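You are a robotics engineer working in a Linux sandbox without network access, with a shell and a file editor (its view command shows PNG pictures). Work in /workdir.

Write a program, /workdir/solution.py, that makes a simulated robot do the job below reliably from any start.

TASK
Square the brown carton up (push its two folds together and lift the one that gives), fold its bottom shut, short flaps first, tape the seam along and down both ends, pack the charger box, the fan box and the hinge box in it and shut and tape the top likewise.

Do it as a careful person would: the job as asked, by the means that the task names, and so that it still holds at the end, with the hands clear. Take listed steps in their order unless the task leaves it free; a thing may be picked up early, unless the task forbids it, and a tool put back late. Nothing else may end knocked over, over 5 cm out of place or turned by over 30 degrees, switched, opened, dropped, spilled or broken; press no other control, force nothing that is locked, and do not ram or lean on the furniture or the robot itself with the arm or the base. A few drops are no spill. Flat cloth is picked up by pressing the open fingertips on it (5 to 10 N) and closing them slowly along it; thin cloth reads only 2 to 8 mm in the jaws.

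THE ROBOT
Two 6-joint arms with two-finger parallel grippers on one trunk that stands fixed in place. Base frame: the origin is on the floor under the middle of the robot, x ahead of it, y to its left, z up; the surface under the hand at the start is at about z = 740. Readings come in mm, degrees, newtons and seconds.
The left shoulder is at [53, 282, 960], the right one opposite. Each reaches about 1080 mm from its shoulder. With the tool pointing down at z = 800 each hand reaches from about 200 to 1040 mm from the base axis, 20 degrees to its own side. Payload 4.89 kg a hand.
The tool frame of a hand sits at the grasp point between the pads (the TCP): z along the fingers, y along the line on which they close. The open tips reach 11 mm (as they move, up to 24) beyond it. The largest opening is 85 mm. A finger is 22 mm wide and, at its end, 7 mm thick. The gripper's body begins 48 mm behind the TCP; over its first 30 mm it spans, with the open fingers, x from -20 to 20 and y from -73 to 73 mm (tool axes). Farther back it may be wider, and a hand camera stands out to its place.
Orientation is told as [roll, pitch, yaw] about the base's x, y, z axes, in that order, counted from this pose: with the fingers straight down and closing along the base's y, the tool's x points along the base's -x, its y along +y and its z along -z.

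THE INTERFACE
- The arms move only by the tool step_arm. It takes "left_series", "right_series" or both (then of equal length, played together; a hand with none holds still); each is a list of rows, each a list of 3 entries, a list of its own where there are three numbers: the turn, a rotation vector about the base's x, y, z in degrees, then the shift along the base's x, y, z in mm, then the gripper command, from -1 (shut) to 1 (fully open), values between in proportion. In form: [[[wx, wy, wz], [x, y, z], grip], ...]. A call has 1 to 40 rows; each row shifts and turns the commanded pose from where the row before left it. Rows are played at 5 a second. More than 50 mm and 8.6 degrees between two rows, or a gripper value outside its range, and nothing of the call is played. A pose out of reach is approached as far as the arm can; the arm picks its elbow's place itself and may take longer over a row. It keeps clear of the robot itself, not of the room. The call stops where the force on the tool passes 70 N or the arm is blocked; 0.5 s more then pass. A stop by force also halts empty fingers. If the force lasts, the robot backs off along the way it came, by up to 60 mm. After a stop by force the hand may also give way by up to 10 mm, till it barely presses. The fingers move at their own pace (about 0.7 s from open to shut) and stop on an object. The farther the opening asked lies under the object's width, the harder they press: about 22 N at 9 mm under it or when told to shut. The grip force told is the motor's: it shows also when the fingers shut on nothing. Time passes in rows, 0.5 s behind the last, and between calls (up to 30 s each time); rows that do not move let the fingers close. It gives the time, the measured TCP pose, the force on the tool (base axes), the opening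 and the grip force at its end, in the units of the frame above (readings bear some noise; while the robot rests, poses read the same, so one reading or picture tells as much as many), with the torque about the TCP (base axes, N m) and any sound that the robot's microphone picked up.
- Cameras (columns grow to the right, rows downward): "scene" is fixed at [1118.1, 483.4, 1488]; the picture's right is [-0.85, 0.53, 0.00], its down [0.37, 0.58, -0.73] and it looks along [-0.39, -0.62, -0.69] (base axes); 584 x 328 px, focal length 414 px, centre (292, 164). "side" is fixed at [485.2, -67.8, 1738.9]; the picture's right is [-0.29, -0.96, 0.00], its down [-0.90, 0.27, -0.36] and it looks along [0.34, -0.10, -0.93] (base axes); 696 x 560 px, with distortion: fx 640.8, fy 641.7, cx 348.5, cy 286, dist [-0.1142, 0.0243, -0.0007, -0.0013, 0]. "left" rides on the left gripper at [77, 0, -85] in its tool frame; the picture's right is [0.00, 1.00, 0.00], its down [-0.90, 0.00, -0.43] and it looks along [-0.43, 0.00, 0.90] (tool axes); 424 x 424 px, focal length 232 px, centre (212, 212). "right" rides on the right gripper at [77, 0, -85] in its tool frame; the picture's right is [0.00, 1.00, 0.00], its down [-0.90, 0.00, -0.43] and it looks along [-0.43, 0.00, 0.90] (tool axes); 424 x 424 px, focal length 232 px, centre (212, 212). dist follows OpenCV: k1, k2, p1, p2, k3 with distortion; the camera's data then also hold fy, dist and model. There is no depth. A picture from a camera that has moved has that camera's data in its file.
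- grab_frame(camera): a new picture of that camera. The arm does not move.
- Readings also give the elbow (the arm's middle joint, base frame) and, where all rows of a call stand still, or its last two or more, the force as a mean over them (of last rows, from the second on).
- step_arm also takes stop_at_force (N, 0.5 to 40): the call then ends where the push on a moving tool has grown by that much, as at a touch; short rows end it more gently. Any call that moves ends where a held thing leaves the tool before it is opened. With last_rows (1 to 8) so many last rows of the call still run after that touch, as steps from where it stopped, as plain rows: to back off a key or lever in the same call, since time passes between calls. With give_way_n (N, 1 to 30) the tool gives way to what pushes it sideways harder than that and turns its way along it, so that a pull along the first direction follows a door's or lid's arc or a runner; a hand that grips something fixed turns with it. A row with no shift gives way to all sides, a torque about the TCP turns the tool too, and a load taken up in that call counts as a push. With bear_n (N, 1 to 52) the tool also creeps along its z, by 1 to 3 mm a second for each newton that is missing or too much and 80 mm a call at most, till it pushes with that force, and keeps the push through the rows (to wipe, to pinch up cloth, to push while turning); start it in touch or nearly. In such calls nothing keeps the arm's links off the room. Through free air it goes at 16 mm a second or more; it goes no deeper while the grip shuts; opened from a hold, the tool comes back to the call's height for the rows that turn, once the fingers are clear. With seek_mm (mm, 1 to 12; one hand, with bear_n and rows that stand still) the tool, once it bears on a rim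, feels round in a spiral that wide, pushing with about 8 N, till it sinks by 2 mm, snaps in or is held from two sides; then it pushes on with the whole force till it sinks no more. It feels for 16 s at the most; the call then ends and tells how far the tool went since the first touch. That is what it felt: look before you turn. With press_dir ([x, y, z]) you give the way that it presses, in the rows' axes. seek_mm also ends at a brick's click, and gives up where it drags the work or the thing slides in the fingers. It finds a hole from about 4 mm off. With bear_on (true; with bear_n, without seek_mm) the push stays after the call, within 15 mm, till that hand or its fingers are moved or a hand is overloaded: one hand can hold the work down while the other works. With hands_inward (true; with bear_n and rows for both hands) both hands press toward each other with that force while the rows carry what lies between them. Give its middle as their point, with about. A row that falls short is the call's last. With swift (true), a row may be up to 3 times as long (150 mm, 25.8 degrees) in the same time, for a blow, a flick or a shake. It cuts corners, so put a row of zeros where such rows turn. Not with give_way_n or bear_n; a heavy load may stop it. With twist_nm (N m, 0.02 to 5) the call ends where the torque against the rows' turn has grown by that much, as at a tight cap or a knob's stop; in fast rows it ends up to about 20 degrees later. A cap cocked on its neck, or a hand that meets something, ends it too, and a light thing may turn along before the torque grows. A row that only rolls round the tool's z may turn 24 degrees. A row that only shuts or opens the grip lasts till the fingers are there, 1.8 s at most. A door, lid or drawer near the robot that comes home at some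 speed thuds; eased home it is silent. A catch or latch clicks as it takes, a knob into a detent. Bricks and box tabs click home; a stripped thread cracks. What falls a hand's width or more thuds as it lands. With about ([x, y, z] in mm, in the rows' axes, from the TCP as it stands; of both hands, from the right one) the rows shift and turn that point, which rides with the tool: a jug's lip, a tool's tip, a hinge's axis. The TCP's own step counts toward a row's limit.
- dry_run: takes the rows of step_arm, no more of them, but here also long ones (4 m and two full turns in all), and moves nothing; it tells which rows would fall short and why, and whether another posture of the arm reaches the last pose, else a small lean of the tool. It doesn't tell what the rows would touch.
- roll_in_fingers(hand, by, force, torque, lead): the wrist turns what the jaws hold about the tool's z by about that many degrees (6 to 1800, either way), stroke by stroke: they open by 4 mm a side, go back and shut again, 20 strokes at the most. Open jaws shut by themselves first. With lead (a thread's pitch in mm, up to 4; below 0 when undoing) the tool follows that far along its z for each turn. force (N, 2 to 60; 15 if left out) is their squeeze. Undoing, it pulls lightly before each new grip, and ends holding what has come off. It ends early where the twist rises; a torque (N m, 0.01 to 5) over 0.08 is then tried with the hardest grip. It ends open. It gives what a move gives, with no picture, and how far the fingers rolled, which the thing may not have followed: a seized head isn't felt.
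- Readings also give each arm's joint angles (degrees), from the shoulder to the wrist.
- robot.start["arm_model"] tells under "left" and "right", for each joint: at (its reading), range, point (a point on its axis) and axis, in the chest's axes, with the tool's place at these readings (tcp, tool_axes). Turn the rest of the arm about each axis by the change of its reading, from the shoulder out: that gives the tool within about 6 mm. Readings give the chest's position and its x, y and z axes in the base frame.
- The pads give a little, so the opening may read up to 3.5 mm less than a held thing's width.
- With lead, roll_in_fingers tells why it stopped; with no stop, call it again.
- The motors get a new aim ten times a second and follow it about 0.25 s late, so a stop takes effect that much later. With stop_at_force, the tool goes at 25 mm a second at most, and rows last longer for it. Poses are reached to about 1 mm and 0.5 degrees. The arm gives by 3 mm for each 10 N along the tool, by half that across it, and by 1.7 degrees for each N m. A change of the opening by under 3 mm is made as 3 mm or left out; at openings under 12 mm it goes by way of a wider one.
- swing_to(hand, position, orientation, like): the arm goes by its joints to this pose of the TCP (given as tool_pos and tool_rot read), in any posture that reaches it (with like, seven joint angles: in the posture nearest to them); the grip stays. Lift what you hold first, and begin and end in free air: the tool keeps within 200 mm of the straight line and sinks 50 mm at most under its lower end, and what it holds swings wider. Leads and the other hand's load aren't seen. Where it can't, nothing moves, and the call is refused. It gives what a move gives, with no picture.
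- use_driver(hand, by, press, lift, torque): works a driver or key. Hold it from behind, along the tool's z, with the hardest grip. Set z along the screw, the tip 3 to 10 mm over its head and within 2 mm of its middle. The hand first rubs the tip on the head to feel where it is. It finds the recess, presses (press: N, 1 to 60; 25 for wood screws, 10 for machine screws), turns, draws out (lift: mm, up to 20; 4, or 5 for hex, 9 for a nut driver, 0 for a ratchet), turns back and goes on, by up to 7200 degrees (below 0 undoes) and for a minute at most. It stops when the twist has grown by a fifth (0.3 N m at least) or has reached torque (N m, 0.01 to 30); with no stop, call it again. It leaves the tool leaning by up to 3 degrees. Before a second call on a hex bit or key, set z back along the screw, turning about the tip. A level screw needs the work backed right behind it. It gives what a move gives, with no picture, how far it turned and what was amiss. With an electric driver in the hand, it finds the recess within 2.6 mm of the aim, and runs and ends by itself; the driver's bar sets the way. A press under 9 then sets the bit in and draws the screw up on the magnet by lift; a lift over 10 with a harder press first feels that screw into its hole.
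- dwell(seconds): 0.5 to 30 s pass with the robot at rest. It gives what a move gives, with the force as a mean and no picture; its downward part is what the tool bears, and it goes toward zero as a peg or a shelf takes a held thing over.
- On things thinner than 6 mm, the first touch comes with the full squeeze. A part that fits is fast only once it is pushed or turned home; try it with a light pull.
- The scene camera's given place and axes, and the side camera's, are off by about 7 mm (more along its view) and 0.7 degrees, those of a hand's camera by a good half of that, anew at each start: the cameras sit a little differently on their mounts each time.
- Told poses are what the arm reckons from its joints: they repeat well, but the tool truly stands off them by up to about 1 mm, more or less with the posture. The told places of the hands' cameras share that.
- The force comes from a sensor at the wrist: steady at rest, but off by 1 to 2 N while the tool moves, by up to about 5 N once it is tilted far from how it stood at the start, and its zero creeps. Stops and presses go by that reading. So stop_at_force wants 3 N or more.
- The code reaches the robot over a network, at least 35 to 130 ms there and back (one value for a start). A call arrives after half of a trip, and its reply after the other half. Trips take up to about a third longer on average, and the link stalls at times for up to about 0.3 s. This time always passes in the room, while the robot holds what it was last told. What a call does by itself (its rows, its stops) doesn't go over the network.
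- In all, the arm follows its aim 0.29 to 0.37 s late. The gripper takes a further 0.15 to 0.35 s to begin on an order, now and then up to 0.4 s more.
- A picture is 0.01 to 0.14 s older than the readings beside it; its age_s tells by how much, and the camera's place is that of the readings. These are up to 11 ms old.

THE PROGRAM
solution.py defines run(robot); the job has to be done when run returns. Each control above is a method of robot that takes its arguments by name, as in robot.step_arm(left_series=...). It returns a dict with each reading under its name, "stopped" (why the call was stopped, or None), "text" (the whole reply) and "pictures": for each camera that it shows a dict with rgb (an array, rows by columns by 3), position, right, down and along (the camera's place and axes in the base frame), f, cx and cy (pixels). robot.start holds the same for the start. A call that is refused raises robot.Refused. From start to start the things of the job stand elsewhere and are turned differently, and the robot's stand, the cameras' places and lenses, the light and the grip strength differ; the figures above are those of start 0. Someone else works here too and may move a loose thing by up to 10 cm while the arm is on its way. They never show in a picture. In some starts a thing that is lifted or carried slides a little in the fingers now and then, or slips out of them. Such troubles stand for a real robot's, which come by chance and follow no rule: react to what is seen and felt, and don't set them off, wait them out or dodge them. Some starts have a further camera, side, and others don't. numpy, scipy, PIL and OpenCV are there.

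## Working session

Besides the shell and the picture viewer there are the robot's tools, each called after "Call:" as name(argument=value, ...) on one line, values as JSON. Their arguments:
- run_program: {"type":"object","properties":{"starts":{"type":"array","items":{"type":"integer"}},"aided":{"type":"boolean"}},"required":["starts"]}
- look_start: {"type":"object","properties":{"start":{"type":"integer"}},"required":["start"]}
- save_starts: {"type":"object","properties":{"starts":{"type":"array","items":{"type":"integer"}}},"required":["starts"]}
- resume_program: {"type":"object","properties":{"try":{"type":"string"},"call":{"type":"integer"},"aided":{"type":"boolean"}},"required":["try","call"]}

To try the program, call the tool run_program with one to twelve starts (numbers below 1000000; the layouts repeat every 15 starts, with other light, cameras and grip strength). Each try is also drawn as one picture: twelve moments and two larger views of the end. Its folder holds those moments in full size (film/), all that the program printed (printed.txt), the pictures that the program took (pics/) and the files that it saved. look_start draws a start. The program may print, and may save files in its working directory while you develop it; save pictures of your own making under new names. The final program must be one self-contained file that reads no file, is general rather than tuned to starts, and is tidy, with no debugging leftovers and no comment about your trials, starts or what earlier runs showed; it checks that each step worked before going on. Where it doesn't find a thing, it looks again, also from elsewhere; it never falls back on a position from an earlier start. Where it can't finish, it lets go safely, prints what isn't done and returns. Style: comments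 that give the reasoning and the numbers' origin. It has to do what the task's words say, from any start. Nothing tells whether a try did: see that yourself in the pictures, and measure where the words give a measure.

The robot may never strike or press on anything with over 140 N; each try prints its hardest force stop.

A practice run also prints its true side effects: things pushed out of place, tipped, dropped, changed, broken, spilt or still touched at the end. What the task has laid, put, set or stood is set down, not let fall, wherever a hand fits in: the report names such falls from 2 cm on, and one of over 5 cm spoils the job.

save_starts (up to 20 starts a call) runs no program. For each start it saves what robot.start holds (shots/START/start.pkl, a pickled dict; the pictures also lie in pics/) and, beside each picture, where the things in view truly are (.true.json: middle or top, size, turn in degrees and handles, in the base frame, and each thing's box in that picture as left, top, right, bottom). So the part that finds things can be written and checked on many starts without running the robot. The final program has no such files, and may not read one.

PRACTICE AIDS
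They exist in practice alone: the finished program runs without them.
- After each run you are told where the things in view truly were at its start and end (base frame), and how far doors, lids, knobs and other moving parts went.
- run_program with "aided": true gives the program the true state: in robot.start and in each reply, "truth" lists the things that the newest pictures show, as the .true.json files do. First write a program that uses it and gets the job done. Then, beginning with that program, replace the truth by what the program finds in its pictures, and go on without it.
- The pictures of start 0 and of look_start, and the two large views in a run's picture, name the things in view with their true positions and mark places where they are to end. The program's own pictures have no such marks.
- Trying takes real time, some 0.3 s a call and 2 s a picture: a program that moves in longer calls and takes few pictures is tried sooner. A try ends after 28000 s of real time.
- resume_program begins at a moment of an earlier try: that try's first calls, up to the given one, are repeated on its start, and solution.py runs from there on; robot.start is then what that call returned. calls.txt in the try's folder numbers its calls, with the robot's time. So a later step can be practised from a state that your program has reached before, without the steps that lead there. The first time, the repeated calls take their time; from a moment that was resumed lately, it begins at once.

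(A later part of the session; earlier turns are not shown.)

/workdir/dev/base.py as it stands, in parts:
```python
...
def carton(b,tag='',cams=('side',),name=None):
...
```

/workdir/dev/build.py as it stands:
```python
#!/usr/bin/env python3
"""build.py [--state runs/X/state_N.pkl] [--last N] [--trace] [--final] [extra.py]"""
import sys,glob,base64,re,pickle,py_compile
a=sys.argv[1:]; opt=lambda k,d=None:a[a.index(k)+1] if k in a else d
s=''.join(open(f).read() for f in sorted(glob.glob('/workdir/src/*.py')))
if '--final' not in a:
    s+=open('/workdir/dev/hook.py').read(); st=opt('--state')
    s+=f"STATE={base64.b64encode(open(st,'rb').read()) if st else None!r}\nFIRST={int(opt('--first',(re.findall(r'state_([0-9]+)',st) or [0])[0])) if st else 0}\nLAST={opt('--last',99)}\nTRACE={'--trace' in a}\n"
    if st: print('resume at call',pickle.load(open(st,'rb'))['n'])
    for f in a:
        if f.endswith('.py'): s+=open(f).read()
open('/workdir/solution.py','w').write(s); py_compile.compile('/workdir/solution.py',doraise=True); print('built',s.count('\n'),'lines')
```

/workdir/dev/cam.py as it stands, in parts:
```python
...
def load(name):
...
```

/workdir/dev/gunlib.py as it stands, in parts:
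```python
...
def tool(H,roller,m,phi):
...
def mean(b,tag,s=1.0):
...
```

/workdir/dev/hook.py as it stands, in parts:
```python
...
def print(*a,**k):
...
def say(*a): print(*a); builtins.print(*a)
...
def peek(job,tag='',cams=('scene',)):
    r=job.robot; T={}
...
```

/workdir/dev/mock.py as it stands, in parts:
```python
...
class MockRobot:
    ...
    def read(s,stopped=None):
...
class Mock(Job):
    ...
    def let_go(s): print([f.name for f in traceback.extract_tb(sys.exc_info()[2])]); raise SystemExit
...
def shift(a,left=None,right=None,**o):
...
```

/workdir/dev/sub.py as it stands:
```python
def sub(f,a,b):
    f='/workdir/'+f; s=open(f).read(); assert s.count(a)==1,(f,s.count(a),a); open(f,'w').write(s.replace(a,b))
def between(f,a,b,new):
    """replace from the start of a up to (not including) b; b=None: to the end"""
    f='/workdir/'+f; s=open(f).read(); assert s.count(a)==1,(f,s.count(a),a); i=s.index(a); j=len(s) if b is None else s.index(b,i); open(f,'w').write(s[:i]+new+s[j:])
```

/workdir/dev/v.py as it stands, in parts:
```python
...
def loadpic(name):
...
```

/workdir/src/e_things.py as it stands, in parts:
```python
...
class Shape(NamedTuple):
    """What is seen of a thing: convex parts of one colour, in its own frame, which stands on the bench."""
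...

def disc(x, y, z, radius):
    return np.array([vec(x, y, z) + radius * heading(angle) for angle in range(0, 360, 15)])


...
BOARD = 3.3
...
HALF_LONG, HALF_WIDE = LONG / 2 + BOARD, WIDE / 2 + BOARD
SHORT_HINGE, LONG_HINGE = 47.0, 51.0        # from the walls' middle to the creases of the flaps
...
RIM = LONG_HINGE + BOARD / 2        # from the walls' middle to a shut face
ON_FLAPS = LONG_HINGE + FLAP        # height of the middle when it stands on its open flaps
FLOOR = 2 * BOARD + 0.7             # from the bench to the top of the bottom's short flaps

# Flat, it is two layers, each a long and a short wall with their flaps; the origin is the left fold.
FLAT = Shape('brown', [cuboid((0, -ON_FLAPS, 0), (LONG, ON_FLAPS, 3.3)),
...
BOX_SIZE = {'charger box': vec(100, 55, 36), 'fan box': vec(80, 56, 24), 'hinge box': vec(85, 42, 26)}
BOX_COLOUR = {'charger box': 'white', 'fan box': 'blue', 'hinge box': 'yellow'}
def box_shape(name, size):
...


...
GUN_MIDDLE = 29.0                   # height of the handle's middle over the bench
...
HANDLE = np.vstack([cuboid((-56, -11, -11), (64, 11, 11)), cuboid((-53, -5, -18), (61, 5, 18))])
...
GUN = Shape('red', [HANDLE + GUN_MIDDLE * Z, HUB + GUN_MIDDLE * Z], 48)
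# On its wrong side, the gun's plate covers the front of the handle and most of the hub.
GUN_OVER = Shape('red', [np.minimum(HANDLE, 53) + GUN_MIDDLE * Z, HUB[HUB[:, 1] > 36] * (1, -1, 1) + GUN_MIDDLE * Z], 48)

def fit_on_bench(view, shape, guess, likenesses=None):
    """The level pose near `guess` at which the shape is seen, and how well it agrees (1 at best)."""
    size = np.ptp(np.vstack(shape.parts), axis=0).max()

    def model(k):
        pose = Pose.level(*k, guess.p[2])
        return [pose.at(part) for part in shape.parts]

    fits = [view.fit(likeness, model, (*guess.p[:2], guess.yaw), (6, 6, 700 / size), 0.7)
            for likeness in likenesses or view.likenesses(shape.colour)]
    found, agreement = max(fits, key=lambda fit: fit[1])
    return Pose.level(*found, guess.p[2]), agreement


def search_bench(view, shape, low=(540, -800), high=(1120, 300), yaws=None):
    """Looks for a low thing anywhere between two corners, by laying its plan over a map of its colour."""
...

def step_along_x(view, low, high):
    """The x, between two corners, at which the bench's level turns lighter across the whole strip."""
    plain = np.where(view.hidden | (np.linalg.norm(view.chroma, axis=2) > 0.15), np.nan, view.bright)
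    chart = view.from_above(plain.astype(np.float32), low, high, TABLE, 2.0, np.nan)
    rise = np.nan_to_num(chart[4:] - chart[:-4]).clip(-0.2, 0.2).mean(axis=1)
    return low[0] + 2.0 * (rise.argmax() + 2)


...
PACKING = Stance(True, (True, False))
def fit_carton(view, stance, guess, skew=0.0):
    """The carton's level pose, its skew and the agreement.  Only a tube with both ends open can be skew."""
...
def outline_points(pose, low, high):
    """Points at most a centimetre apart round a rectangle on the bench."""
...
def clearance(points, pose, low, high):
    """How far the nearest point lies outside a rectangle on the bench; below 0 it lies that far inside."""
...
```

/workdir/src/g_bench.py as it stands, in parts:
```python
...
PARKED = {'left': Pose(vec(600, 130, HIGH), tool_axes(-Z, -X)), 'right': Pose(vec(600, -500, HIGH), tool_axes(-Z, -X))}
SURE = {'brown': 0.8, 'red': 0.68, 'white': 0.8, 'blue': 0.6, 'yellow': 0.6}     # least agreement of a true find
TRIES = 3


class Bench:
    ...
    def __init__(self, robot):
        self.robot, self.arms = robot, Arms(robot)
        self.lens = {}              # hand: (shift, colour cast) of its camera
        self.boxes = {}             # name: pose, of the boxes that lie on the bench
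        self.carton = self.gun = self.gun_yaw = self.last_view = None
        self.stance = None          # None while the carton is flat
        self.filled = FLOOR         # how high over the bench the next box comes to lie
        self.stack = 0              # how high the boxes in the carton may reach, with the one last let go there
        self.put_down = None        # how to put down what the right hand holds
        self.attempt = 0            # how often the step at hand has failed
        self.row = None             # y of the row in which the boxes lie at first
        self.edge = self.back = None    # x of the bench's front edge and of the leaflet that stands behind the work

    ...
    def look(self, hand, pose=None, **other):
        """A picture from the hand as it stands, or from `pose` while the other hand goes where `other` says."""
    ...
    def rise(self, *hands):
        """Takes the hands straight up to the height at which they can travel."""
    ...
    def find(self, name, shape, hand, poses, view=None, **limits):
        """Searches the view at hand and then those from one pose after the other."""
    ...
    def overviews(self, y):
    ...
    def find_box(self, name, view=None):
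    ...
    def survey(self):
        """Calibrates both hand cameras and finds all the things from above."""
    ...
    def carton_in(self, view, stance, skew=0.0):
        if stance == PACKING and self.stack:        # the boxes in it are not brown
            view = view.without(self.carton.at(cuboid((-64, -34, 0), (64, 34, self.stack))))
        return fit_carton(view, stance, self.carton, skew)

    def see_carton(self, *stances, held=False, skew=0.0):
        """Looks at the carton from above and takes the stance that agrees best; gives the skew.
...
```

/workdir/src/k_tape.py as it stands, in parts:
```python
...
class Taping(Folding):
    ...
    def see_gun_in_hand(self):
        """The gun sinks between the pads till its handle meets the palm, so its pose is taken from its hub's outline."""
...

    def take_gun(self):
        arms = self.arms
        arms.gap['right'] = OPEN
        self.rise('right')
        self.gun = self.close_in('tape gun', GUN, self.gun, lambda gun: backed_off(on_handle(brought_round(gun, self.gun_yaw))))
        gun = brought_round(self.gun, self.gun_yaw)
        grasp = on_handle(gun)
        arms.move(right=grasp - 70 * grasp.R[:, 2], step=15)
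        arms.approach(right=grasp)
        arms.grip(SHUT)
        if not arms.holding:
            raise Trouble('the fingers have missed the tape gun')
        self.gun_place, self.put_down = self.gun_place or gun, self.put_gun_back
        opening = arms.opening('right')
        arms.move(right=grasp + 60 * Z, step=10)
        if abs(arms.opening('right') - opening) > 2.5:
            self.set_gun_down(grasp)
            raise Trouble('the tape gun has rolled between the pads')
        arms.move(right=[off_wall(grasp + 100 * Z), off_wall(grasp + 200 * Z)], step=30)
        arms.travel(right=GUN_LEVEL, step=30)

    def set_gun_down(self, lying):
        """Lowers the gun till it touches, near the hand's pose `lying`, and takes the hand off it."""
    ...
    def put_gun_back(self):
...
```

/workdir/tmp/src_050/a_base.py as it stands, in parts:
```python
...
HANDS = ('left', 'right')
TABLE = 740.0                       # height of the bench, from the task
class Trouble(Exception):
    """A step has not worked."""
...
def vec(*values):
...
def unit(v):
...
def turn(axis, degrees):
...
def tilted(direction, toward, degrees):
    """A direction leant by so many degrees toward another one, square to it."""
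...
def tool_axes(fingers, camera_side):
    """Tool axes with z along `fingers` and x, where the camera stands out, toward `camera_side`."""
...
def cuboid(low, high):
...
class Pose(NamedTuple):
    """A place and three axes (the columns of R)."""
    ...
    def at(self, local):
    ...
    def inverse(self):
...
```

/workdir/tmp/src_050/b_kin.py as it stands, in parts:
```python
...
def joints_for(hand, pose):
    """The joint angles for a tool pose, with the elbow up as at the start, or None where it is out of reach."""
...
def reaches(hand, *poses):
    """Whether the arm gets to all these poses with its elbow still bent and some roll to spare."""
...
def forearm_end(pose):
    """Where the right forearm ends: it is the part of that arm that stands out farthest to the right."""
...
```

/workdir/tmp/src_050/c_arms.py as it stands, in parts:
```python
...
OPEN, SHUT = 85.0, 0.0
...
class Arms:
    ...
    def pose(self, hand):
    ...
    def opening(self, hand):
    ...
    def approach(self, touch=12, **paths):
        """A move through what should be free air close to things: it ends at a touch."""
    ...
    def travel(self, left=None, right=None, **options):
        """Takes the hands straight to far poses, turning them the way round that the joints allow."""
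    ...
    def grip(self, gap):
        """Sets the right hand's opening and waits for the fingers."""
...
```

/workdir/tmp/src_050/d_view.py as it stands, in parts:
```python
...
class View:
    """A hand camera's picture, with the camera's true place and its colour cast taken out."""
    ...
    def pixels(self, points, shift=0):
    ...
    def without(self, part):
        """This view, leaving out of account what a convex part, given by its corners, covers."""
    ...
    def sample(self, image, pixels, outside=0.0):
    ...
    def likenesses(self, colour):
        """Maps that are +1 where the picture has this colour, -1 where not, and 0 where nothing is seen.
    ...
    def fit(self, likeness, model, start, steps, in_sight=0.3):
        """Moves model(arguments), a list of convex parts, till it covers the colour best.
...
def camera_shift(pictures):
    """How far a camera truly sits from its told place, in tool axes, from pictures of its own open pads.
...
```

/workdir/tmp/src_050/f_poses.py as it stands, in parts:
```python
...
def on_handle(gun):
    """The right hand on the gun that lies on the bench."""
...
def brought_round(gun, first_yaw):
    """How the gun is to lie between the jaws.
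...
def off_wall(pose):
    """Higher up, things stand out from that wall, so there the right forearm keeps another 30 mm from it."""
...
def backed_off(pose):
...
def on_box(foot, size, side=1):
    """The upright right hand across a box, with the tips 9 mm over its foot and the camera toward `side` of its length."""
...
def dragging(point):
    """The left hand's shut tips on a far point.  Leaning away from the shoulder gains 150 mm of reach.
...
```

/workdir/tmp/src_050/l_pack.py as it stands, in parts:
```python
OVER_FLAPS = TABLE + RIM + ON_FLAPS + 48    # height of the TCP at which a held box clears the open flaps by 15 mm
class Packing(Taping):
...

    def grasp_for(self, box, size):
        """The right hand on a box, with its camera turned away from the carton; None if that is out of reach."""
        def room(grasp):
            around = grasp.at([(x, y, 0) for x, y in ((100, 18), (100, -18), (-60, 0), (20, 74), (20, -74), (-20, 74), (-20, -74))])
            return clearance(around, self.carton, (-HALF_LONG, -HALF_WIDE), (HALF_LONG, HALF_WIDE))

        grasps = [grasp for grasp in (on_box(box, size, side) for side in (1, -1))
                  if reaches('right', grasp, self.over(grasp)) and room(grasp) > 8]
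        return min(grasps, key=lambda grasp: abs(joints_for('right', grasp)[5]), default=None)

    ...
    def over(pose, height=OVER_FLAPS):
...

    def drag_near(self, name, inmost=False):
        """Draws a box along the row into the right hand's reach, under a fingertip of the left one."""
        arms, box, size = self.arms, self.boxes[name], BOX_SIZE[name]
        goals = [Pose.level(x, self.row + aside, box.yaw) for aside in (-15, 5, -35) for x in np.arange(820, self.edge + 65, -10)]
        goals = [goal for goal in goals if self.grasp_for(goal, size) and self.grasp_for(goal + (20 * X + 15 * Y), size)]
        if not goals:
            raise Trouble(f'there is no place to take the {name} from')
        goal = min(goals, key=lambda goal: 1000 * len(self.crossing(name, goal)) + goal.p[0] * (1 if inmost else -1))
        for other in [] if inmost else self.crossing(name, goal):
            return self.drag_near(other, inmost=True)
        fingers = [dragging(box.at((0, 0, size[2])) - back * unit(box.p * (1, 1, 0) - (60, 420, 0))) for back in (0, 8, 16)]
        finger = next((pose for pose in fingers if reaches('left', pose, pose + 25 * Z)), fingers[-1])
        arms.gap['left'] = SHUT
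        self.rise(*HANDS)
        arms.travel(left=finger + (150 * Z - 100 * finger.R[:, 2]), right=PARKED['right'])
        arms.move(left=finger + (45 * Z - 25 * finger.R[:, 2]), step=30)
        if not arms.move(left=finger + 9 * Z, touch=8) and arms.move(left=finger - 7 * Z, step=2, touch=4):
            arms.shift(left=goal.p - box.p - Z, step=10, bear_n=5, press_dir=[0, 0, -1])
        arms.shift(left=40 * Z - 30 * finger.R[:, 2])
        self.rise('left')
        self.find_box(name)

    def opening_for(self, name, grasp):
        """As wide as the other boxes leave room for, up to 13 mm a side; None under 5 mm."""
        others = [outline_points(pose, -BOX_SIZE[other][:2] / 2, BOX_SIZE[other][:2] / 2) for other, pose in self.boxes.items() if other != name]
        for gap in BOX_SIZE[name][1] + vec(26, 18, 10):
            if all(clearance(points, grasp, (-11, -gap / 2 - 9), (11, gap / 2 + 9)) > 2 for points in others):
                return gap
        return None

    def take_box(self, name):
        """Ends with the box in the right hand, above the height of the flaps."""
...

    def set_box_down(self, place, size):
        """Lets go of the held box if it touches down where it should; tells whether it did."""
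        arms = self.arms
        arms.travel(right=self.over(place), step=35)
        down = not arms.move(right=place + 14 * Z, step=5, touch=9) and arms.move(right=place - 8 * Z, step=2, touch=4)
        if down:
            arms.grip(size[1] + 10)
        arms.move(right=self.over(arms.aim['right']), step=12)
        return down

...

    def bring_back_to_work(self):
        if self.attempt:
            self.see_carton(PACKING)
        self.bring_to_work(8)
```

```bash
cd /workdir; python3 - <<'E'
exec(open('dev/sub.py').read())
between('src/e_things.py',"# On its wrong side, the gun's plate","\n\ndef fit_on_bench","")
sub('src/e_things.py','''def step_along_x(''','''def overturned_gun(view):
    """The gun's level pose if it lies on its wrong side, else None.

    Its plate then covers the handle from x = 53 on, and the hub but for a piece 50 mm to the right of it.
    """
    handle, agreement = search_bench(view, Shape('red', [np.minimum(HANDLE, 53) + GUN_MIDDLE * Z], 47, 180))
    for gun in (handle, Pose(handle.p, handle.R @ turn(Z, 180))):
        piece = view.pixels(gun.at([(129 + along, -50, 53) for along in (-12, -6, 0, 6, 12)]))
        if agreement > SURE['red'] and view.sample(view.likenesses('red')[0], piece).mean() > 0.3:
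            return gun
    return None


def step_along_x(''')
sub('src/g_bench.py','''SURE = {'brown': 0.8, 'red': 0.68, 'white': 0.8, 'blue': 0.6, 'yellow': 0.6}     # least agreement of a true find
''','')
sub('src/e_things.py','''def disc(x''','''SURE = {'brown': 0.8, 'red': 0.68, 'white': 0.8, 'blue': 0.6, 'yellow': 0.6}     # least agreement of a true find


def disc(x''')
sub('src/k_tape.py','''    def take_gun(self):
        arms = self.arms
        arms.gap['right'] = OPEN
        self.rise('right')
''','''    def turn_gun_over(self, gun):
        """Lifts the gun by the end of its handle till it hangs, turns it round and lays it down with its nose trailing.

        It swings between the pads by its weight, and is 290 mm long from there.
        """
        def hand(x, z, lean=0, camera_side=-X):
            return Pose(vec(x, -540, TABLE + z), tool_axes(tilted(-Z, X, lean), camera_side))

        arms, gun = self.arms, brought_round(gun, gun.yaw)
        grasp = on_handle(gun) - 75 * gun.R[:, 0]
        arms.travel(right=backed_off(grasp) + 100 * Z)
        arms.move(right=[backed_off(grasp), grasp - 70 * grasp.R[:, 2]], step=25)
        arms.approach(right=grasp)
        arms.grip(SHUT)
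        arms.holding = False        # held like this it cannot be put back, so a failed move leaves it to a new look
        arms.move(right=[grasp + 60 * Z, off_wall(grasp + 200 * Z), off_wall(grasp + 380 * Z)], step=15)
        for camera_side in (X, -X):
            arms.travel(right=hand(740, 400, 0, camera_side), swing=5)
        arms.move(right=[hand(820, 330, 35), hand(800, 290, 35), hand(700, 255, 25), hand(620, 190, 10), hand(620, 55)], step=12, swing=4)
        self.set_gun_down(hand(620, GUN_MIDDLE))

    def take_gun(self):
        arms = self.arms
        arms.gap['right'] = OPEN
        self.rise('right')
        if self.attempt:
            overturned = overturned_gun(self.look('right', self.overviews(-520)[0]))
            if overturned:
                self.turn_gun_over(overturned)
                self.rise('right')
            self.gun = self.find('tape gun', GUN, 'right', self.overviews(-520))
''')
E
cat > tmp/e_flip.py <<'E'
def experiment(job):
    job.survey(); job.arms.travel(left=PARKED['left']+100*Y)
    def g(tag):
        T=peek(job,tag,('scene',)); t=T.get('red tape gun'); print('   gun',t and (t['centre'],t['yaw'],t['tilt']),job.arms.pose('right').p,job.arms.opening('right'))
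    mv=job.arms.move
    def move(*a,**k):
        o=mv(*a,**k)
        if 'turn_gun_over' in [f.name for f in traceback.extract_stack()]: g('m')
        return o
    job.arms.move=move
    try:
        job.turn_gun_over(job.gun); job.rise('right'); g('flipped')
        job.attempt=1; job.gun_place=job.gun
        job.take_gun(); g('taken'); print(job.see_gun_in_hand()); job.put_gun_back(); g('back'); say('OK')
    except Trouble as e: say('trouble',e,traceback.format_exc()[-400:])
E
python3 - <<'E'
exec(open('/workdir/dev/v.py').read())
def test(run,ns):
    d=f'/workdir/runs/{run}/pics/'
    fs=sorted(glob.glob(d+'*_right.png'))
    P=[loadpic(f[:-4]) for f in fs[:2]]; sh=camera_shift(P[::-1]); cast=View(P[1]).cast
    for n in ns:
        p=overturned_gun(View(loadpic(d+n+'_right'),sh,cast)); print(run,n,p and (p.p,round(p.yaw)))
test('052_start35',('005','446','450','453','456','462'))
for r in (30,31,36,40): test(f'052_start{r}',('005',))
def hand(x, z, lean=0, camera_side=-X): return Pose(vec(x, -540, TABLE + z), tool_axes(tilted(-Z, X, lean), camera_side))
for h in (hand(740,400,0,X),hand(740,400),hand(820, 330, 35), hand(800, 290, 35), hand(700, 255, 25), hand(620, 190, 10), hand(620, 55)): print(joints_for('right',h),forearm_end(h))
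E
python3 dev/build.py tmp/e_flip.py
```

```text
052_start35 005 None
052_start35 446 (array([ 658.5, -469.7,  740. ]), 23)
052_start35 450 (array([ 657.8, -467. ,  740. ]), 22)
052_start35 453 (array([ 658.1, -470.3,  740. ]), 23)
052_start35 456 (array([ 653.5, -472.6,  740. ]), 22)
052_start35 462 (array([ 657.5, -464.1,  740. ]), 22)
052_start30 005 None
052_start31 005 None
052_start36 005 None
052_start40 005 None
[-21.2  26.2  57.9  84.1  90.  158.8] [ 598.3 -628.8 1382. ]
[-21.2  26.2  57.9  84.1  90.  -21.2] [ 598.3 -628.8 1382. ]
[-23.2  23.1  87.3 143.2  77.  -19.3] [ 551.2 -630.1 1214.1]
[-23.9  22.8  94.2 149.6  76.6 -20. ] [ 529.9 -628.4 1174.3]
[-26.7  14.  106.1 142.7  79.1 -24.5] [ 455.1 -618.3 1175.9]
[-27.6  12.6 111.9 133.4  85.4 -27.3] [ 428.3 -612.9 1152.9]
[-25.6  28.3 111.  139.3  90.  -25.6] [ 471.9 -617.6 1037. ]
built 1780 lines
```

```bash
cd /workdir; python3 - <<'E'
exec(open('dev/sub.py').read())
between('src/k_tape.py',"        arms, gun = self.arms, brought_round(gun, gun.yaw)\n","    def take_gun(self):",'''        def lay_down():
            for camera_side in (X, -X):
                arms.travel(right=hand(740, 400, 0, camera_side), swing=5)
            arms.move(right=[hand(820, 330, 35), hand(800, 290, 35), hand(700, 255, 25), hand(620, 190, 10), hand(620, 55)], step=12, swing=4)
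            self.set_gun_down(hand(620, GUN_MIDDLE))

        arms, gun = self.arms, brought_round(gun, gun.yaw)
        grasp = on_handle(gun) - 75 * gun.R[:, 0]
        arms.travel(right=backed_off(grasp) + 100 * Z)
        self.grip_gun(grasp, lay_down)
        arms.move(right=[grasp + 60 * Z, off_wall(grasp + 200 * Z), off_wall(grasp + 380 * Z)], step=15)
        lay_down()

''')
sub('src/k_tape.py','''        arms.move(right=grasp - 70 * grasp.R[:, 2], step=15)
        arms.approach(right=grasp)
        arms.grip(SHUT)
        if not arms.holding:
            raise Trouble('the fingers have missed the tape gun')
        self.gun_place, self.put_down = self.gun_place or gun, self.put_gun_back
''','''        self.grip_gun(grasp, self.put_gun_back)
        self.gun_place = self.gun_place or gun
''')
sub('src/k_tape.py','''    def turn_gun_over(self, gun):
''','''    def grip_gun(self, grasp, put_down):
        arms, self.put_down = self.arms, put_down
        arms.move(right=grasp - 70 * grasp.R[:, 2], step=15)
        arms.approach(right=grasp)
        arms.grip(SHUT)
        if not arms.holding:
            raise Trouble('the fingers have missed the tape gun')

    def turn_gun_over(self, gun):
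''')
E
python3 dev/build.py tmp/e_flip.py
```

```text
built 1784 lines
```

Call:
run_program(starts=[0], aided=true)

```text
start 0: the program ran to its end; ended at 162 s after 86 calls; force stops 0; side effects: none; picture: runs/053_start0/film.png
truly, at the start (base frame, mm): brown carton middle [795.0, -165.0, 742.0], turned -90.0 degrees; charger box middle [682.0, 46.0, 758.0], turned 109.0 degrees; brown carton inside top [750.0, -165.0, 818.0], turned -90.0 degrees; fan box middle [1026.0, 4.0, 752.0], turned 82.0 degrees; hinge box middle [956.0, 53.0, 753.0], turned -87.0 degrees; brown carton back bottom flap middle [706.0, -315.0, 751.0], turned to 0.0 degrees (shut 90.0, open 0.0); brown carton back wall middle [795.0, -315.0, 751.0], turned to 178.0 degrees (shut 90.0, open 0.0); brown carton front bottom flap middle [706.0, -165.0, 742.0], turned to 0.0 degrees (shut 90.0, open 0.0); green plug middle [836.0, 160.0, 746.0], turned 1.0 degrees; brown carton left bottom flap middle [710.0, -130.0, 748.0], turned to 0.0 degrees (shut 90.0, open 0.0); white plug middle [866.0, 184.0, 746.0], turned 1.0 degrees; brown carton back top flap middle [884.0, -315.0, 751.0], turned to 0.0 degrees (shut 90.0, open 0.0); brown carton left wall middle [795.0, -130.0, 748.0], turned to 2.0 degrees (shut 90.0, open 0.0); red plug middle [894.0, 152.0, 747.0], turned 179.0 degrees; yellow plug middle [926.0, 184.0, 746.0], turned 1.0 degrees; brown carton front top flap middle [884.0, -165.0, 742.0], turned to 0.0 degrees (shut 90.0, open 0.0)
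truly, at the end (base frame, mm): brown carton middle [795.0, -165.0, 742.0], turned -90.0 degrees; charger box middle [682.0, 46.0, 758.0], turned 109.0 degrees; brown carton inside top [750.0, -165.0, 818.0], turned -90.0 degrees; fan box middle [1026.0, 4.0, 752.0], turned 82.0 degrees; hinge box middle [956.0, 53.0, 753.0], turned -87.0 degrees; red tape gun middle [809.0, -574.0, 769.0], turned 5.0 degrees; brown carton right bottom flap middle [710.0, -350.0, 744.0], turned to -0.0 degrees (shut 90.0, open 0.0); brown carton right wall middle [795.0, -350.0, 744.0], turned to 2.0 degrees (shut 90.0, open 0.0); brown carton back bottom flap middle [706.0, -315.0, 751.0], turned to 0.0 degrees (shut 90.0, open 0.0); brown carton back wall middle [795.0, -315.0, 751.0], turned to 178.0 degrees (shut 90.0, open 0.0); brown carton right top flap middle [880.0, -350.0, 744.0], turned to -0.0 degrees (shut 90.0, open 0.0); brown carton back top flap middle [884.0, -315.0, 751.0], turned to 0.0 degrees (shut 90.0, open 0.0); green plug middle [836.0, 160.0, 746.0], turned 1.0 degrees; white plug middle [866.0, 184.0, 746.0], turned 1.0 degrees; red plug middle [894.0, 152.0, 747.0], turned 179.0 degrees; yellow plug middle [926.0, 184.0, 746.0], turned 1.0 degrees
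truly, parts that move: brown carton back bottom flap turns from 90 (shut) to 0 (open) degrees: 0 at the start, 0 to 0 on the way, 0 at the end; brown carton back wall turns from 90 (shut) to 0 (open) degrees: 178 at the start, 178 to 178 on the way, 178 at the end; brown carton front bottom flap turns from 90 (shut) to 0 (open) degrees: 0 at the start, 0 to 0 on the way, 0 at the end; brown carton left bottom flap turns from 90 (shut) to 0 (open) degrees: 0 at the start, 0 to 0 on the way, 0 at the end; brown carton back top flap turns from 90 (shut) to 0 (open) degrees: 0 at the start, 0 to 0 on the way, 0 at the end; brown carton left wall turns from 90 (shut) to 0 (open) degrees: 2 at the start, 2 to 2 on the way, 2 at the end; brown carton front top flap turns from 90 (shut) to 0 (open) degrees: 0 at the start, 0 to 0 on the way, 0 at the end; brown carton right bottom flap turns from 90 (shut) to 0 (open) degrees: -0 at the start, -0 to -0 on the way, -0 at the end
OK
```

```bash
cd /workdir; d=$(ls -d runs/* | tail -1); grep -vE "^  <|MOVED|search_bench (w|bl|y|br)" $d/log.txt | cut -c1-170; grep -E "turn_gun|lay_down|set_gun" $d/trace.txt | cut -c1-100
```

```text
   #5 search_bench red (717,-599,5.5) q0.91
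   gun ([809.0, -573.0, 769.0], 5.0, 0) [ 629.8 -608.2  973.1] 85.2
   gun ([809.0, -573.0, 769.0], 5.0, 0) [ 629.7 -608.2  823.3] 85.2
   gun ([809.0, -573.0, 769.0], 5.0, 0) [ 676.6 -603.5  771.6] 85.2
   gun ([809.0, -573.0, 769.0], 6.0, 0) [ 676.5 -603.6  771.7] 22.0
   gun ([721.0, -583.0, 1022.0], 3.0, 81) [ 677.3 -603.4 1152.1] 22.0
   gun ([713.0, -523.0, 1002.0], -179.0, 110) [ 741.  -539.5 1139.5] 22.0
   gun ([769.0, -557.0, 1002.0], 0.0, 109) [ 741.4 -539.4 1139.2] 22.0
   gun ([743.0, -557.0, 768.0], 0.0, 178) [ 621.  -539.5  795.6] 22.0
   gun ([743.0, -557.0, 767.0], 0.0, 176) [ 621.4 -539.9  788.7] 22.0
   gun ([743.0, -556.0, 767.0], 0.0, 175) [ 621.3 -540.   788.6] 65.2
   gun ([743.0, -557.0, 767.0], 0.0, 176) [ 621.3 -538.8  908. ] 65.2
   gun ([743.0, -557.0, 767.0], 0.0, 176) [ 621.4 -539.1 1044.6] 65.2
   #35 search_bench red (646,-541,-0.3) q0.91
   gun ([743.0, -557.0, 767.0], 0.0, 176) [ 556.3 -542.2  974.2] 85.2
   gun ([743.0, -557.0, 767.0], 0.0, 176) [ 556.3 -542.4  824.4] 85.2
   gun ([743.0, -557.0, 767.0], 0.0, 176) [ 604.5 -542.5  772.9] 85.2
   gun ([743.0, -559.0, 767.0], 0.0, 176) [ 604.6 -542.5  773. ] 22.0
   gun ([656.0, -559.0, 1017.0], 2.0, 107) [ 604.2 -542.6 1152.2] 22.0
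   gun ([690.0, -558.0, 1004.0], 178.0, 67) [ 739.5 -541.4 1142.2] 22.0
   gun ([787.0, -527.0, 1004.0], -2.0, 67) [ 738.  -541.9 1141.3] 22.0
   gun ([748.0, -525.0, 773.0], 0.0, 2) [ 618.9 -542.   796.9] 22.0
   gun ([748.0, -525.0, 769.0], 0.0, 0) [ 618.9 -542.3  787.4] 22.0
   gun ([748.0, -524.0, 769.0], 0.0, 0) [ 618.8 -541.7  787.4] 65.6
   gun ([748.0, -524.0, 769.0], 0.0, 0) [ 619.3 -542.   907.4] 65.6
   #63 search_bench red (654,-544,0.4) q0.89
   #66 search_bench red (656,-542,0.1) q0.90
   gun ([704.0, -399.0, 1160.0], 10.0, 4) [ 650.7 -426.2 1165. ] 22.0
   #75 in hand [43.8 35.3  2.5  0.4] 0.99
Pose(p=array([-26.2,   0. , -23.7]), R=array([[ 0.7, -0. ,  0.7],
       [ 0. , -1. ,  0. ],
       [ 0.7, -0. , -0.7]]))
   #78 in hand [43.3 36.2  1.   0.3] 0.99
   #85 search_bench red (719,-600,5.4) q0.88
   gun ([809.0, -574.0, 769.0], 5.0, 0) [ 701.8 -601.   868.1] 64.8
OK
#7 t16 turn_gun_over r[ 629.8 -608.2  973.1] F[-2.1 -0.8  1. ] g85 
#15 t31 turn_gun_over r[ 677.3 -603.4 1152.1] F[-2.  -0.5 -3.4] g22 
#17 t35 lay_down r[ 741.  -539.5 1139.5] F[-1.4 -0.3 -3.2] g22 
#19 t44 lay_down r[ 741.4 -539.9 1138.8] F[-0.7 -0.4 -3.3] g22 
#20 t47 lay_down r[ 741.4 -539.4 1139.2] F[-1.1  0.6 -3.9] g22 
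#22 t56 lay_down r[ 621.5 -539.8  827.8] F[-0.9 -0.6 -0.1] g22 
#23 t57 lay_down r[ 621.  -539.5  795.6] F[-2.3 -0.3  2.7] g22 
#25 t59 set_gun_down r[ 621.4 -539.9  788.7] F[-0.1 -0.4  0.9] g22 T
#29 t63 set_gun_down r[ 621.3 -538.8  908. ] F[-0.4  0.1  0.5] g65 
#36 t73 turn_gun_over r[ 556.3 -542.2  974.2] F[-1.4 -0.8  1.1] g85 
#44 t87 turn_gun_over r[ 604.2 -542.6 1152.2] F[-1.  -0.5 -3.4] g22 
#46 t90 lay_down r[ 739.5 -541.4 1142.2] F[-0.1 -0.1 -3. ] g22 
#48 t99 lay_down r[ 738.7 -541.8 1141. ] F[-0.1 -0.7 -2.9] g22 
#49 t102 lay_down r[ 738.  -541.9 1141.3] F[-0.4 -0.7 -4.5] g22 
#51 t111 lay_down r[ 618.9 -541.5  830.3] F[-2.  -0.6 -0.3] g22 
#52 t112 lay_down r[ 618.9 -542.   796.9] F[ 0.1 -0.7  0.3] g22 
#54 t114 set_gun_down r[ 618.9 -542.3  787.4] F[-2.8 -0.2  3.8] g22 T
#58 t118 set_gun_down r[ 619.3 -542.   907.4] F[-0.6 -0.8  0.1] g66 
#81 t157 set_gun_down r[ 753.1 -596.3  770.8] F[-0.4 -0.9 -0.6] g22 T
#83 t160 set_gun_down r[ 701.7 -601.1  868. ] F[-1.2 -1.   0.3] g65 
```

```bash
cd /workdir; sed -i 's/grasp = on_handle(gun) - 75 \* gun.R\[:, 0\]/grasp = on_handle(gun) - 72 * gun.R[:, 0]/' src/k_tape.py
cat > tmp/t.py <<'E'
exec(open('/workdir/dev/v.py').read())
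import re
def area(view,carton,colour):
    like=-view.likenesses('brown')[0] if colour=='white' else view.likenesses(colour)[0]
    grid=np.array([(x,y,45) for x in range(-100,101,4) for y in range(-64,65,4)],float)
    inside=view.sample(like,view.pixels(carton.at(grid))).ravel()>0.5
    return inside.sum()*16, grid[inside].mean(0)[:2] if inside.any() else 0
for r in (30,31,32,36,37,38,40,42):
    d=f'/workdir/runs/052_start{r}/pics/'
    fs=sorted(glob.glob(d+'*_right.png'))
    P=[loadpic(f[:-4]) for f in fs[:2]]; sh=camera_shift(P[::-1]); cast=View(P[1]).cast
    st=pickle.load(open(d+'../state_6.pkl','rb'))['job']['carton']; c=Pose(st[1],st[2]); out=[]
    for f in fs:
        j=json.load(open(f[:-4]+'.json')); e=vec(*j['position'])
        if np.linalg.norm(e-(c.p+vec(-82,0,468)))<12:
            v=View(loadpic(f[:-4]),sh,cast); cc,_,q=fit_carton(v,PACKING,c)
            if q>.6 and abs(cc.yaw-c.yaw)<5: out.append(f[-13:-10]+' '+'/'.join(str(area(v,cc,k)[0]) for k in ('white','blue','yellow')))
    print(r,' | '.join(out))
E
python3 tmp/t.py
```

```text
30 242 656/0/224 | 266 6352/0/80 | 311 6880/4704/16 | 330 7088/4704/176 | 353 6720/400/5104
31 267 208/0/0 | 290 6176/0/0 | 314 6736/3984/0 | 357 5808/240/4000
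32 281 288/0/0 | 304 6144/0/272 | 327 6800/3840/0 | 361 6096/192/4528
36 240 32/0/16 | 264 6240/0/0 | 287 6784/4912/0 | 322 6048/112/4560
37 242 128/0/0 | 261 144/0/0 | 290 176/0/128 | 313 6096/0/80 | 347 6736/4096/0 | 381 5696/288/4000
38 243 144/0/16 | 267 5936/0/0 | 301 6640/4608/0 | 338 6096/320/4816
40 245 176/0/0 | 269 5808/0/0 | 293 6576/4192/0 | 327 5824/304/4080
42 242 64/0/0 | 266 6096/0/0 | 289 6576/4864/0 | 324 5920/512/4768
```

```bash
cd /workdir; python3 - <<'E'
exec(open('dev/sub.py').read())
sub('src/e_things.py','''top of the bottom's short flaps
''','''top of the bottom's short flaps
CEILING = RIM + SHORT_HINGE - BOARD / 2     # and to the underside of the top's
''')
sub('src/g_bench.py','''        self.filled = FLOOR         # how high over the bench the next box comes to lie
        self.stack = 0              # how high the boxes in the carton may reach, with the one last let go there
''','')
sub('src/g_bench.py','''        if stance == PACKING and self.stack:        # the boxes in it are not brown
            view = view.without(self.carton.at(cuboid((-64, -34, 0), (64, 34, self.stack))))
''','''        if stance == PACKING:       # the boxes in it are not brown
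            view = view.without(self.carton.at(cuboid((-64, -34, 0), (64, 34, CEILING))))
''')
sub('src/l_pack.py','''    def grasp_for(self, box, size):
''','''    jumble = None                   # where along the carton a box lies that has fallen in

    def grasp_for(self, box, size):
''')
between('src/l_pack.py',"        fingers = [dragging(box.at(","    def opening_for(",'''        with self.fingertip_on(box.at((0, 0, size[2]))) as touches:
            if touches:
                arms.shift(left=goal.p - box.p - Z, step=10, bear_n=5, press_dir=[0, 0, -1])
        self.find_box(name)

    def lay_flat(self, name):
        """A box that has fallen on a narrow face is tipped on to a broad one, under a fingertip near its upper edge."""
        self.rise(*HANDS)
        view = self.look('left', self.overviews(20)[0], right=PARKED['right'])
        sizes = [BOX_SIZE[name][list(order)] for order in ((0, 1, 2), (0, 2, 1), (1, 2, 0))]
        box, agreement, size = max(((*search_bench(view, box_shape(name, size)), size) for size in sizes), key=lambda fit: fit[1])
        if size is sizes[0] or agreement < SURE[BOX_COLOUR[name]]:
            return
        points = np.vstack([*self.other_boxes(name), outline_points(self.carton, (-HALF_LONG, -HALF_WIDE), (HALF_LONG, HALF_WIDE)),
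                            np.linspace((self.edge, -300, TABLE), (self.edge, 200, TABLE), 50)])
        box = max((box, Pose(box.p, box.R @ turn(Z, 180))), key=lambda box: clearance(points, box, (-size[0] / 2, 20), (size[0] / 2, 20 + size[2])))
        edge, lever = box.at((0, size[1] / 2, 0)), box.R @ vec(0, -size[1] / 3, size[2])
        with self.fingertip_on(edge + lever) as touches:
            if touches:             # from 33 degrees on, each of the boxes falls by itself
                self.arms.move(left=[self.arms.aim['left'] + (turn(box.R[:, 0], -angle) @ lever - lever - Z) for angle in range(0, 49, 8)], step=4)

    def other_boxes(self, name):
        """Points round each of the other boxes on the bench."""
        return [outline_points(pose, -BOX_SIZE[other][:2] / 2, BOX_SIZE[other][:2] / 2) for other, pose in self.boxes.items() if other != name]

''')
sub('src/l_pack.py','''    def drag_near(self, name, inmost=False):
''','''    @contextlib.contextmanager
    def fingertip_on(self, point):
        """Sets a fingertip of the left hand on a box's top, tells whether it touches, and takes it away afterwards."""
        arms = self.arms
        fingers = [dragging(point - back * unit(point * (1, 1, 0) - (60, 420, 0))) for back in (0, 8, 16)]
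        finger = next((pose for pose in fingers if reaches('left', pose, pose + 25 * Z)), fingers[-1])
        arms.gap['left'] = SHUT
        self.rise(*HANDS)
        arms.travel(left=finger + (150 * Z - 100 * finger.R[:, 2]), right=PARKED['right'])
        arms.move(left=finger + (45 * Z - 25 * finger.R[:, 2]), step=30)
        yield not arms.move(left=finger + 9 * Z, touch=8) and arms.move(left=finger - 7 * Z, step=2, touch=4)
        arms.move(left=[arms.aim['left'] + 25 * Z, arms.aim['left'] + (45 * Z - 30 * finger.R[:, 2])])
        self.rise('left')

    def drag_near(self, name, inmost=False):
''')
sub('src/l_pack.py','''        others = [outline_points(pose, -BOX_SIZE[other][:2] / 2, BOX_SIZE[other][:2] / 2) for other, pose in self.boxes.items() if other != name]
        for gap''','''        for gap''')
sub('src/l_pack.py','''> 2 for points in others):''','''> 2 for points in self.other_boxes(name)):''')
between('src/l_pack.py',"    def set_box_down(","    def bring_back_to_work",'''    def set_box_down(self, place, size, leeway=0.0):
        """Lets go of the held box if it touches down at `place` or up to `leeway` higher; tells whether it did."""
        arms = self.arms
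        arms.travel(right=self.over(place), step=35)
        down = not arms.move(right=place + (leeway + 14) * Z, step=5, touch=9) and arms.move(right=place - 8 * Z, step=2, touch=4)
        if down:
            arms.grip(size[1] + 10)
        arms.move(right=self.over(arms.aim['right']), step=12)
        return down

    def put_in(self, name):
        """Sets the held box on the stack, in the carton as it is seen just then.

        After one has fallen in, it goes on that one or else to an end, at any height that lets the top shut.
        """
        size = BOX_SIZE[name]
        held = on_box(Pose(np.zeros(3), np.eye(3)), size).inverse().at(cuboid(size * (-0.58, -0.58, 0), size * (0.58, 0.58, 1.1)))
        if self.jumble is None:
            spots, level, leeway = [0] * TRIES, FLOOR + sum(BOX_SIZE[other][2] for other in BOX_SIZE if other not in self.boxes), 0
        else:
            spots, level, leeway = [np.clip(self.jumble, -47, 47), -47, 47], FLOOR, CEILING - FLOOR - size[2] - 10

        def place(along, side):     # 8 mm off the spot, since the camera stands 98 mm out
            return on_box(self.carton + self.carton.R @ vec(along - 8 * side, 0, level), size, side)

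        for along in spots:
            sides = [side for side in (1, -1) if side * along < 12 and reaches('right', place(along, side))]
            if not sides:
                continue
            side = min(sides, key=lambda side: abs(joints_for('right', place(along, side))[5]))
            view = self.look('right', self.over(place(0, side), 1120) - 35 * side * self.carton.R[:, 0])
            carton, _, agreement = self.carton_in(view.without(view.tool.at(held)), PACKING)
            moved, self.carton = np.linalg.norm(carton.p - self.carton.p), carton
            if agreement > SURE['brown'] and moved < 20 and self.set_box_down(place(along, side), size, leeway):
                return
        raise Trouble(f'the {name} does not go in')

    def seen_in_carton(self, name):
        """Where along the carton the box lies, or None if not even its smallest face shows there.

        In the carton's shade, white is told as what is not brown.
        """
        self.see_carton(PACKING)
        view, colour = self.last_view, BOX_COLOUR[name]
        likeness = -view.likenesses('brown')[0] if colour == 'white' else view.likenesses(colour)[0]
        cells = np.array([(x, y, CEILING / 2) for x in range(-100, 101, 4) for y in range(-64, 65, 4)])
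        cells = cells[view.sample(likeness, view.pixels(self.carton.at(cells))).ravel() > 0.5]
        return cells[:, 0].mean() if 4 * 4 * len(cells) > 0.7 * BOX_SIZE[name][1:].prod() else None

    def pack(self, name):
        fallen = self.seen_in_carton(name) if self.attempt else None
        if fallen is None:
            if self.attempt:
                self.lay_flat(name)
            self.find_box(name)
            self.take_box(name)
            self.put_in(name)
            if self.seen_in_carton(name) is None:
                raise Trouble(f'the {name} is not to be seen in the carton')
        elif self.jumble is None:
            self.jumble = fallen
        del self.boxes[name]

''')
E
grep -n "is_packed\|filled\|\.stack" src/*.py dev/mock.py dev/hook.py
cat > tmp/e_side.py <<'E'
def experiment(job):
    job.survey(); arms=job.arms
    job.carton=Pose.level(735,-250,-80)
    def g(tag,n):
        T=peek(job,tag,('scene',)); t=T.get(n) or job.robot.all.get(n); say(tag,n,t and (t['centre'],t['yaw'],t['tilt']))
    for k,name in enumerate(BOX_SIZE):
        try:
            size=BOX_SIZE[name]; job.attempt=0
            job.find_box(name); job.take_box(name)
            foot=Pose.level(700,-130,0); hand=on_box(foot,size,-1)
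            R=turn(Y,-75 if k==0 and job.row>20 else -20)@hand.R if k==0 and job.row>20 else turn(X,72)@hand.R
            arms.travel(right=Pose(vec(720,-150,OVER_FLAPS),hand.R),left=PARKED['left']+100*Y)
            arms.travel(right=Pose(vec(720,-150,900),R)); arms.move(right=Pose(vec(720,-150,822),R),step=5,touch=5)
            arms.grip(OPEN); arms.shift(right=-80*R[:,2]); arms.shift(right=150*Z); arms.travel(right=PARKED['right'])
            g('dropped',name); job.attempt=1
            job.lay_flat(name); g('laid',name); job.find_box(name); job.take_box(name)
            spot=on_box(Pose.level(680+70*k,-380,90),size,1); arms.travel(right=job.over(spot)); arms.move(right=spot+15*Z); job.set_box_down(spot+3*Z,size); del job.boxes[name]
        except Trouble as e: say('trouble',e,traceback.format_exc()[-300:]); job.let_go()
E
python3 dev/build.py tmp/e_side.py
```

```text
dev/mock.py:81:    def is_packed(s,n): s.see_carton(PACKING); return True
built 1831 lines
```

```bash
cd /workdir; ls; wc -l src/*.py solution.py; cat tmp/e_side.py; ls runs | tail -5
```

```text
__pycache__
dev
pics
runs
shots
solution.py
src
start0
tmp
   125 src/a_base.py
    57 src/b_kin.py
   119 src/c_arms.py
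   154 src/d_view.py
   182 src/e_things.py
   118 src/f_poses.py
   120 src/g_bench.py
   179 src/h_square.py
   113 src/i_turn.py
    94 src/j_fold.py
   203 src/k_tape.py
   185 src/l_pack.py
    49 src/z_run.py
  1831 solution.py
  3529 total
def experiment(job):
    job.survey(); arms=job.arms
    job.carton=Pose.level(735,-250,-80)
    def g(tag,n):
        T=peek(job,tag,('scene',)); t=T.get(n) or job.robot.all.get(n); say(tag,n,t and (t['centre'],t['yaw'],t['tilt']))
    for k,name in enumerate(BOX_SIZE):
        try:
            size=BOX_SIZE[name]; job.attempt=0
            job.find_box(name); job.take_box(name)
            foot=Pose.level(700,-130,0); hand=on_box(foot,size,-1)
            R=turn(Y,-75 if k==0 and job.row>20 else -20)@hand.R if k==0 and job.row>20 else turn(X,72)@hand.R
            arms.travel(right=Pose(vec(720,-150,OVER_FLAPS),hand.R),left=PARKED['left']+100*Y)
            arms.travel(right=Pose(vec(720,-150,900),R)); arms.move(right=Pose(vec(720,-150,822),R),step=5,touch=5)
            arms.grip(OPEN); arms.shift(right=-80*R[:,2]); arms.shift(right=150*Z); arms.travel(right=PARKED['right'])
            g('dropped',name); job.attempt=1
            job.lay_flat(name); g('laid',name); job.find_box(name); job.take_box(name)
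            spot=on_box(Pose.level(680+70*k,-380,90),size,1); arms.travel(right=job.over(spot)); arms.move(right=spot+15*Z); job.set_box_down(spot+3*Z,size); del job.boxes[name]
        except Trouble as e: say('trouble',e,traceback.format_exc()[-300:]); job.let_go()
052_start39
052_start40
052_start41
052_start42
053_start0
```

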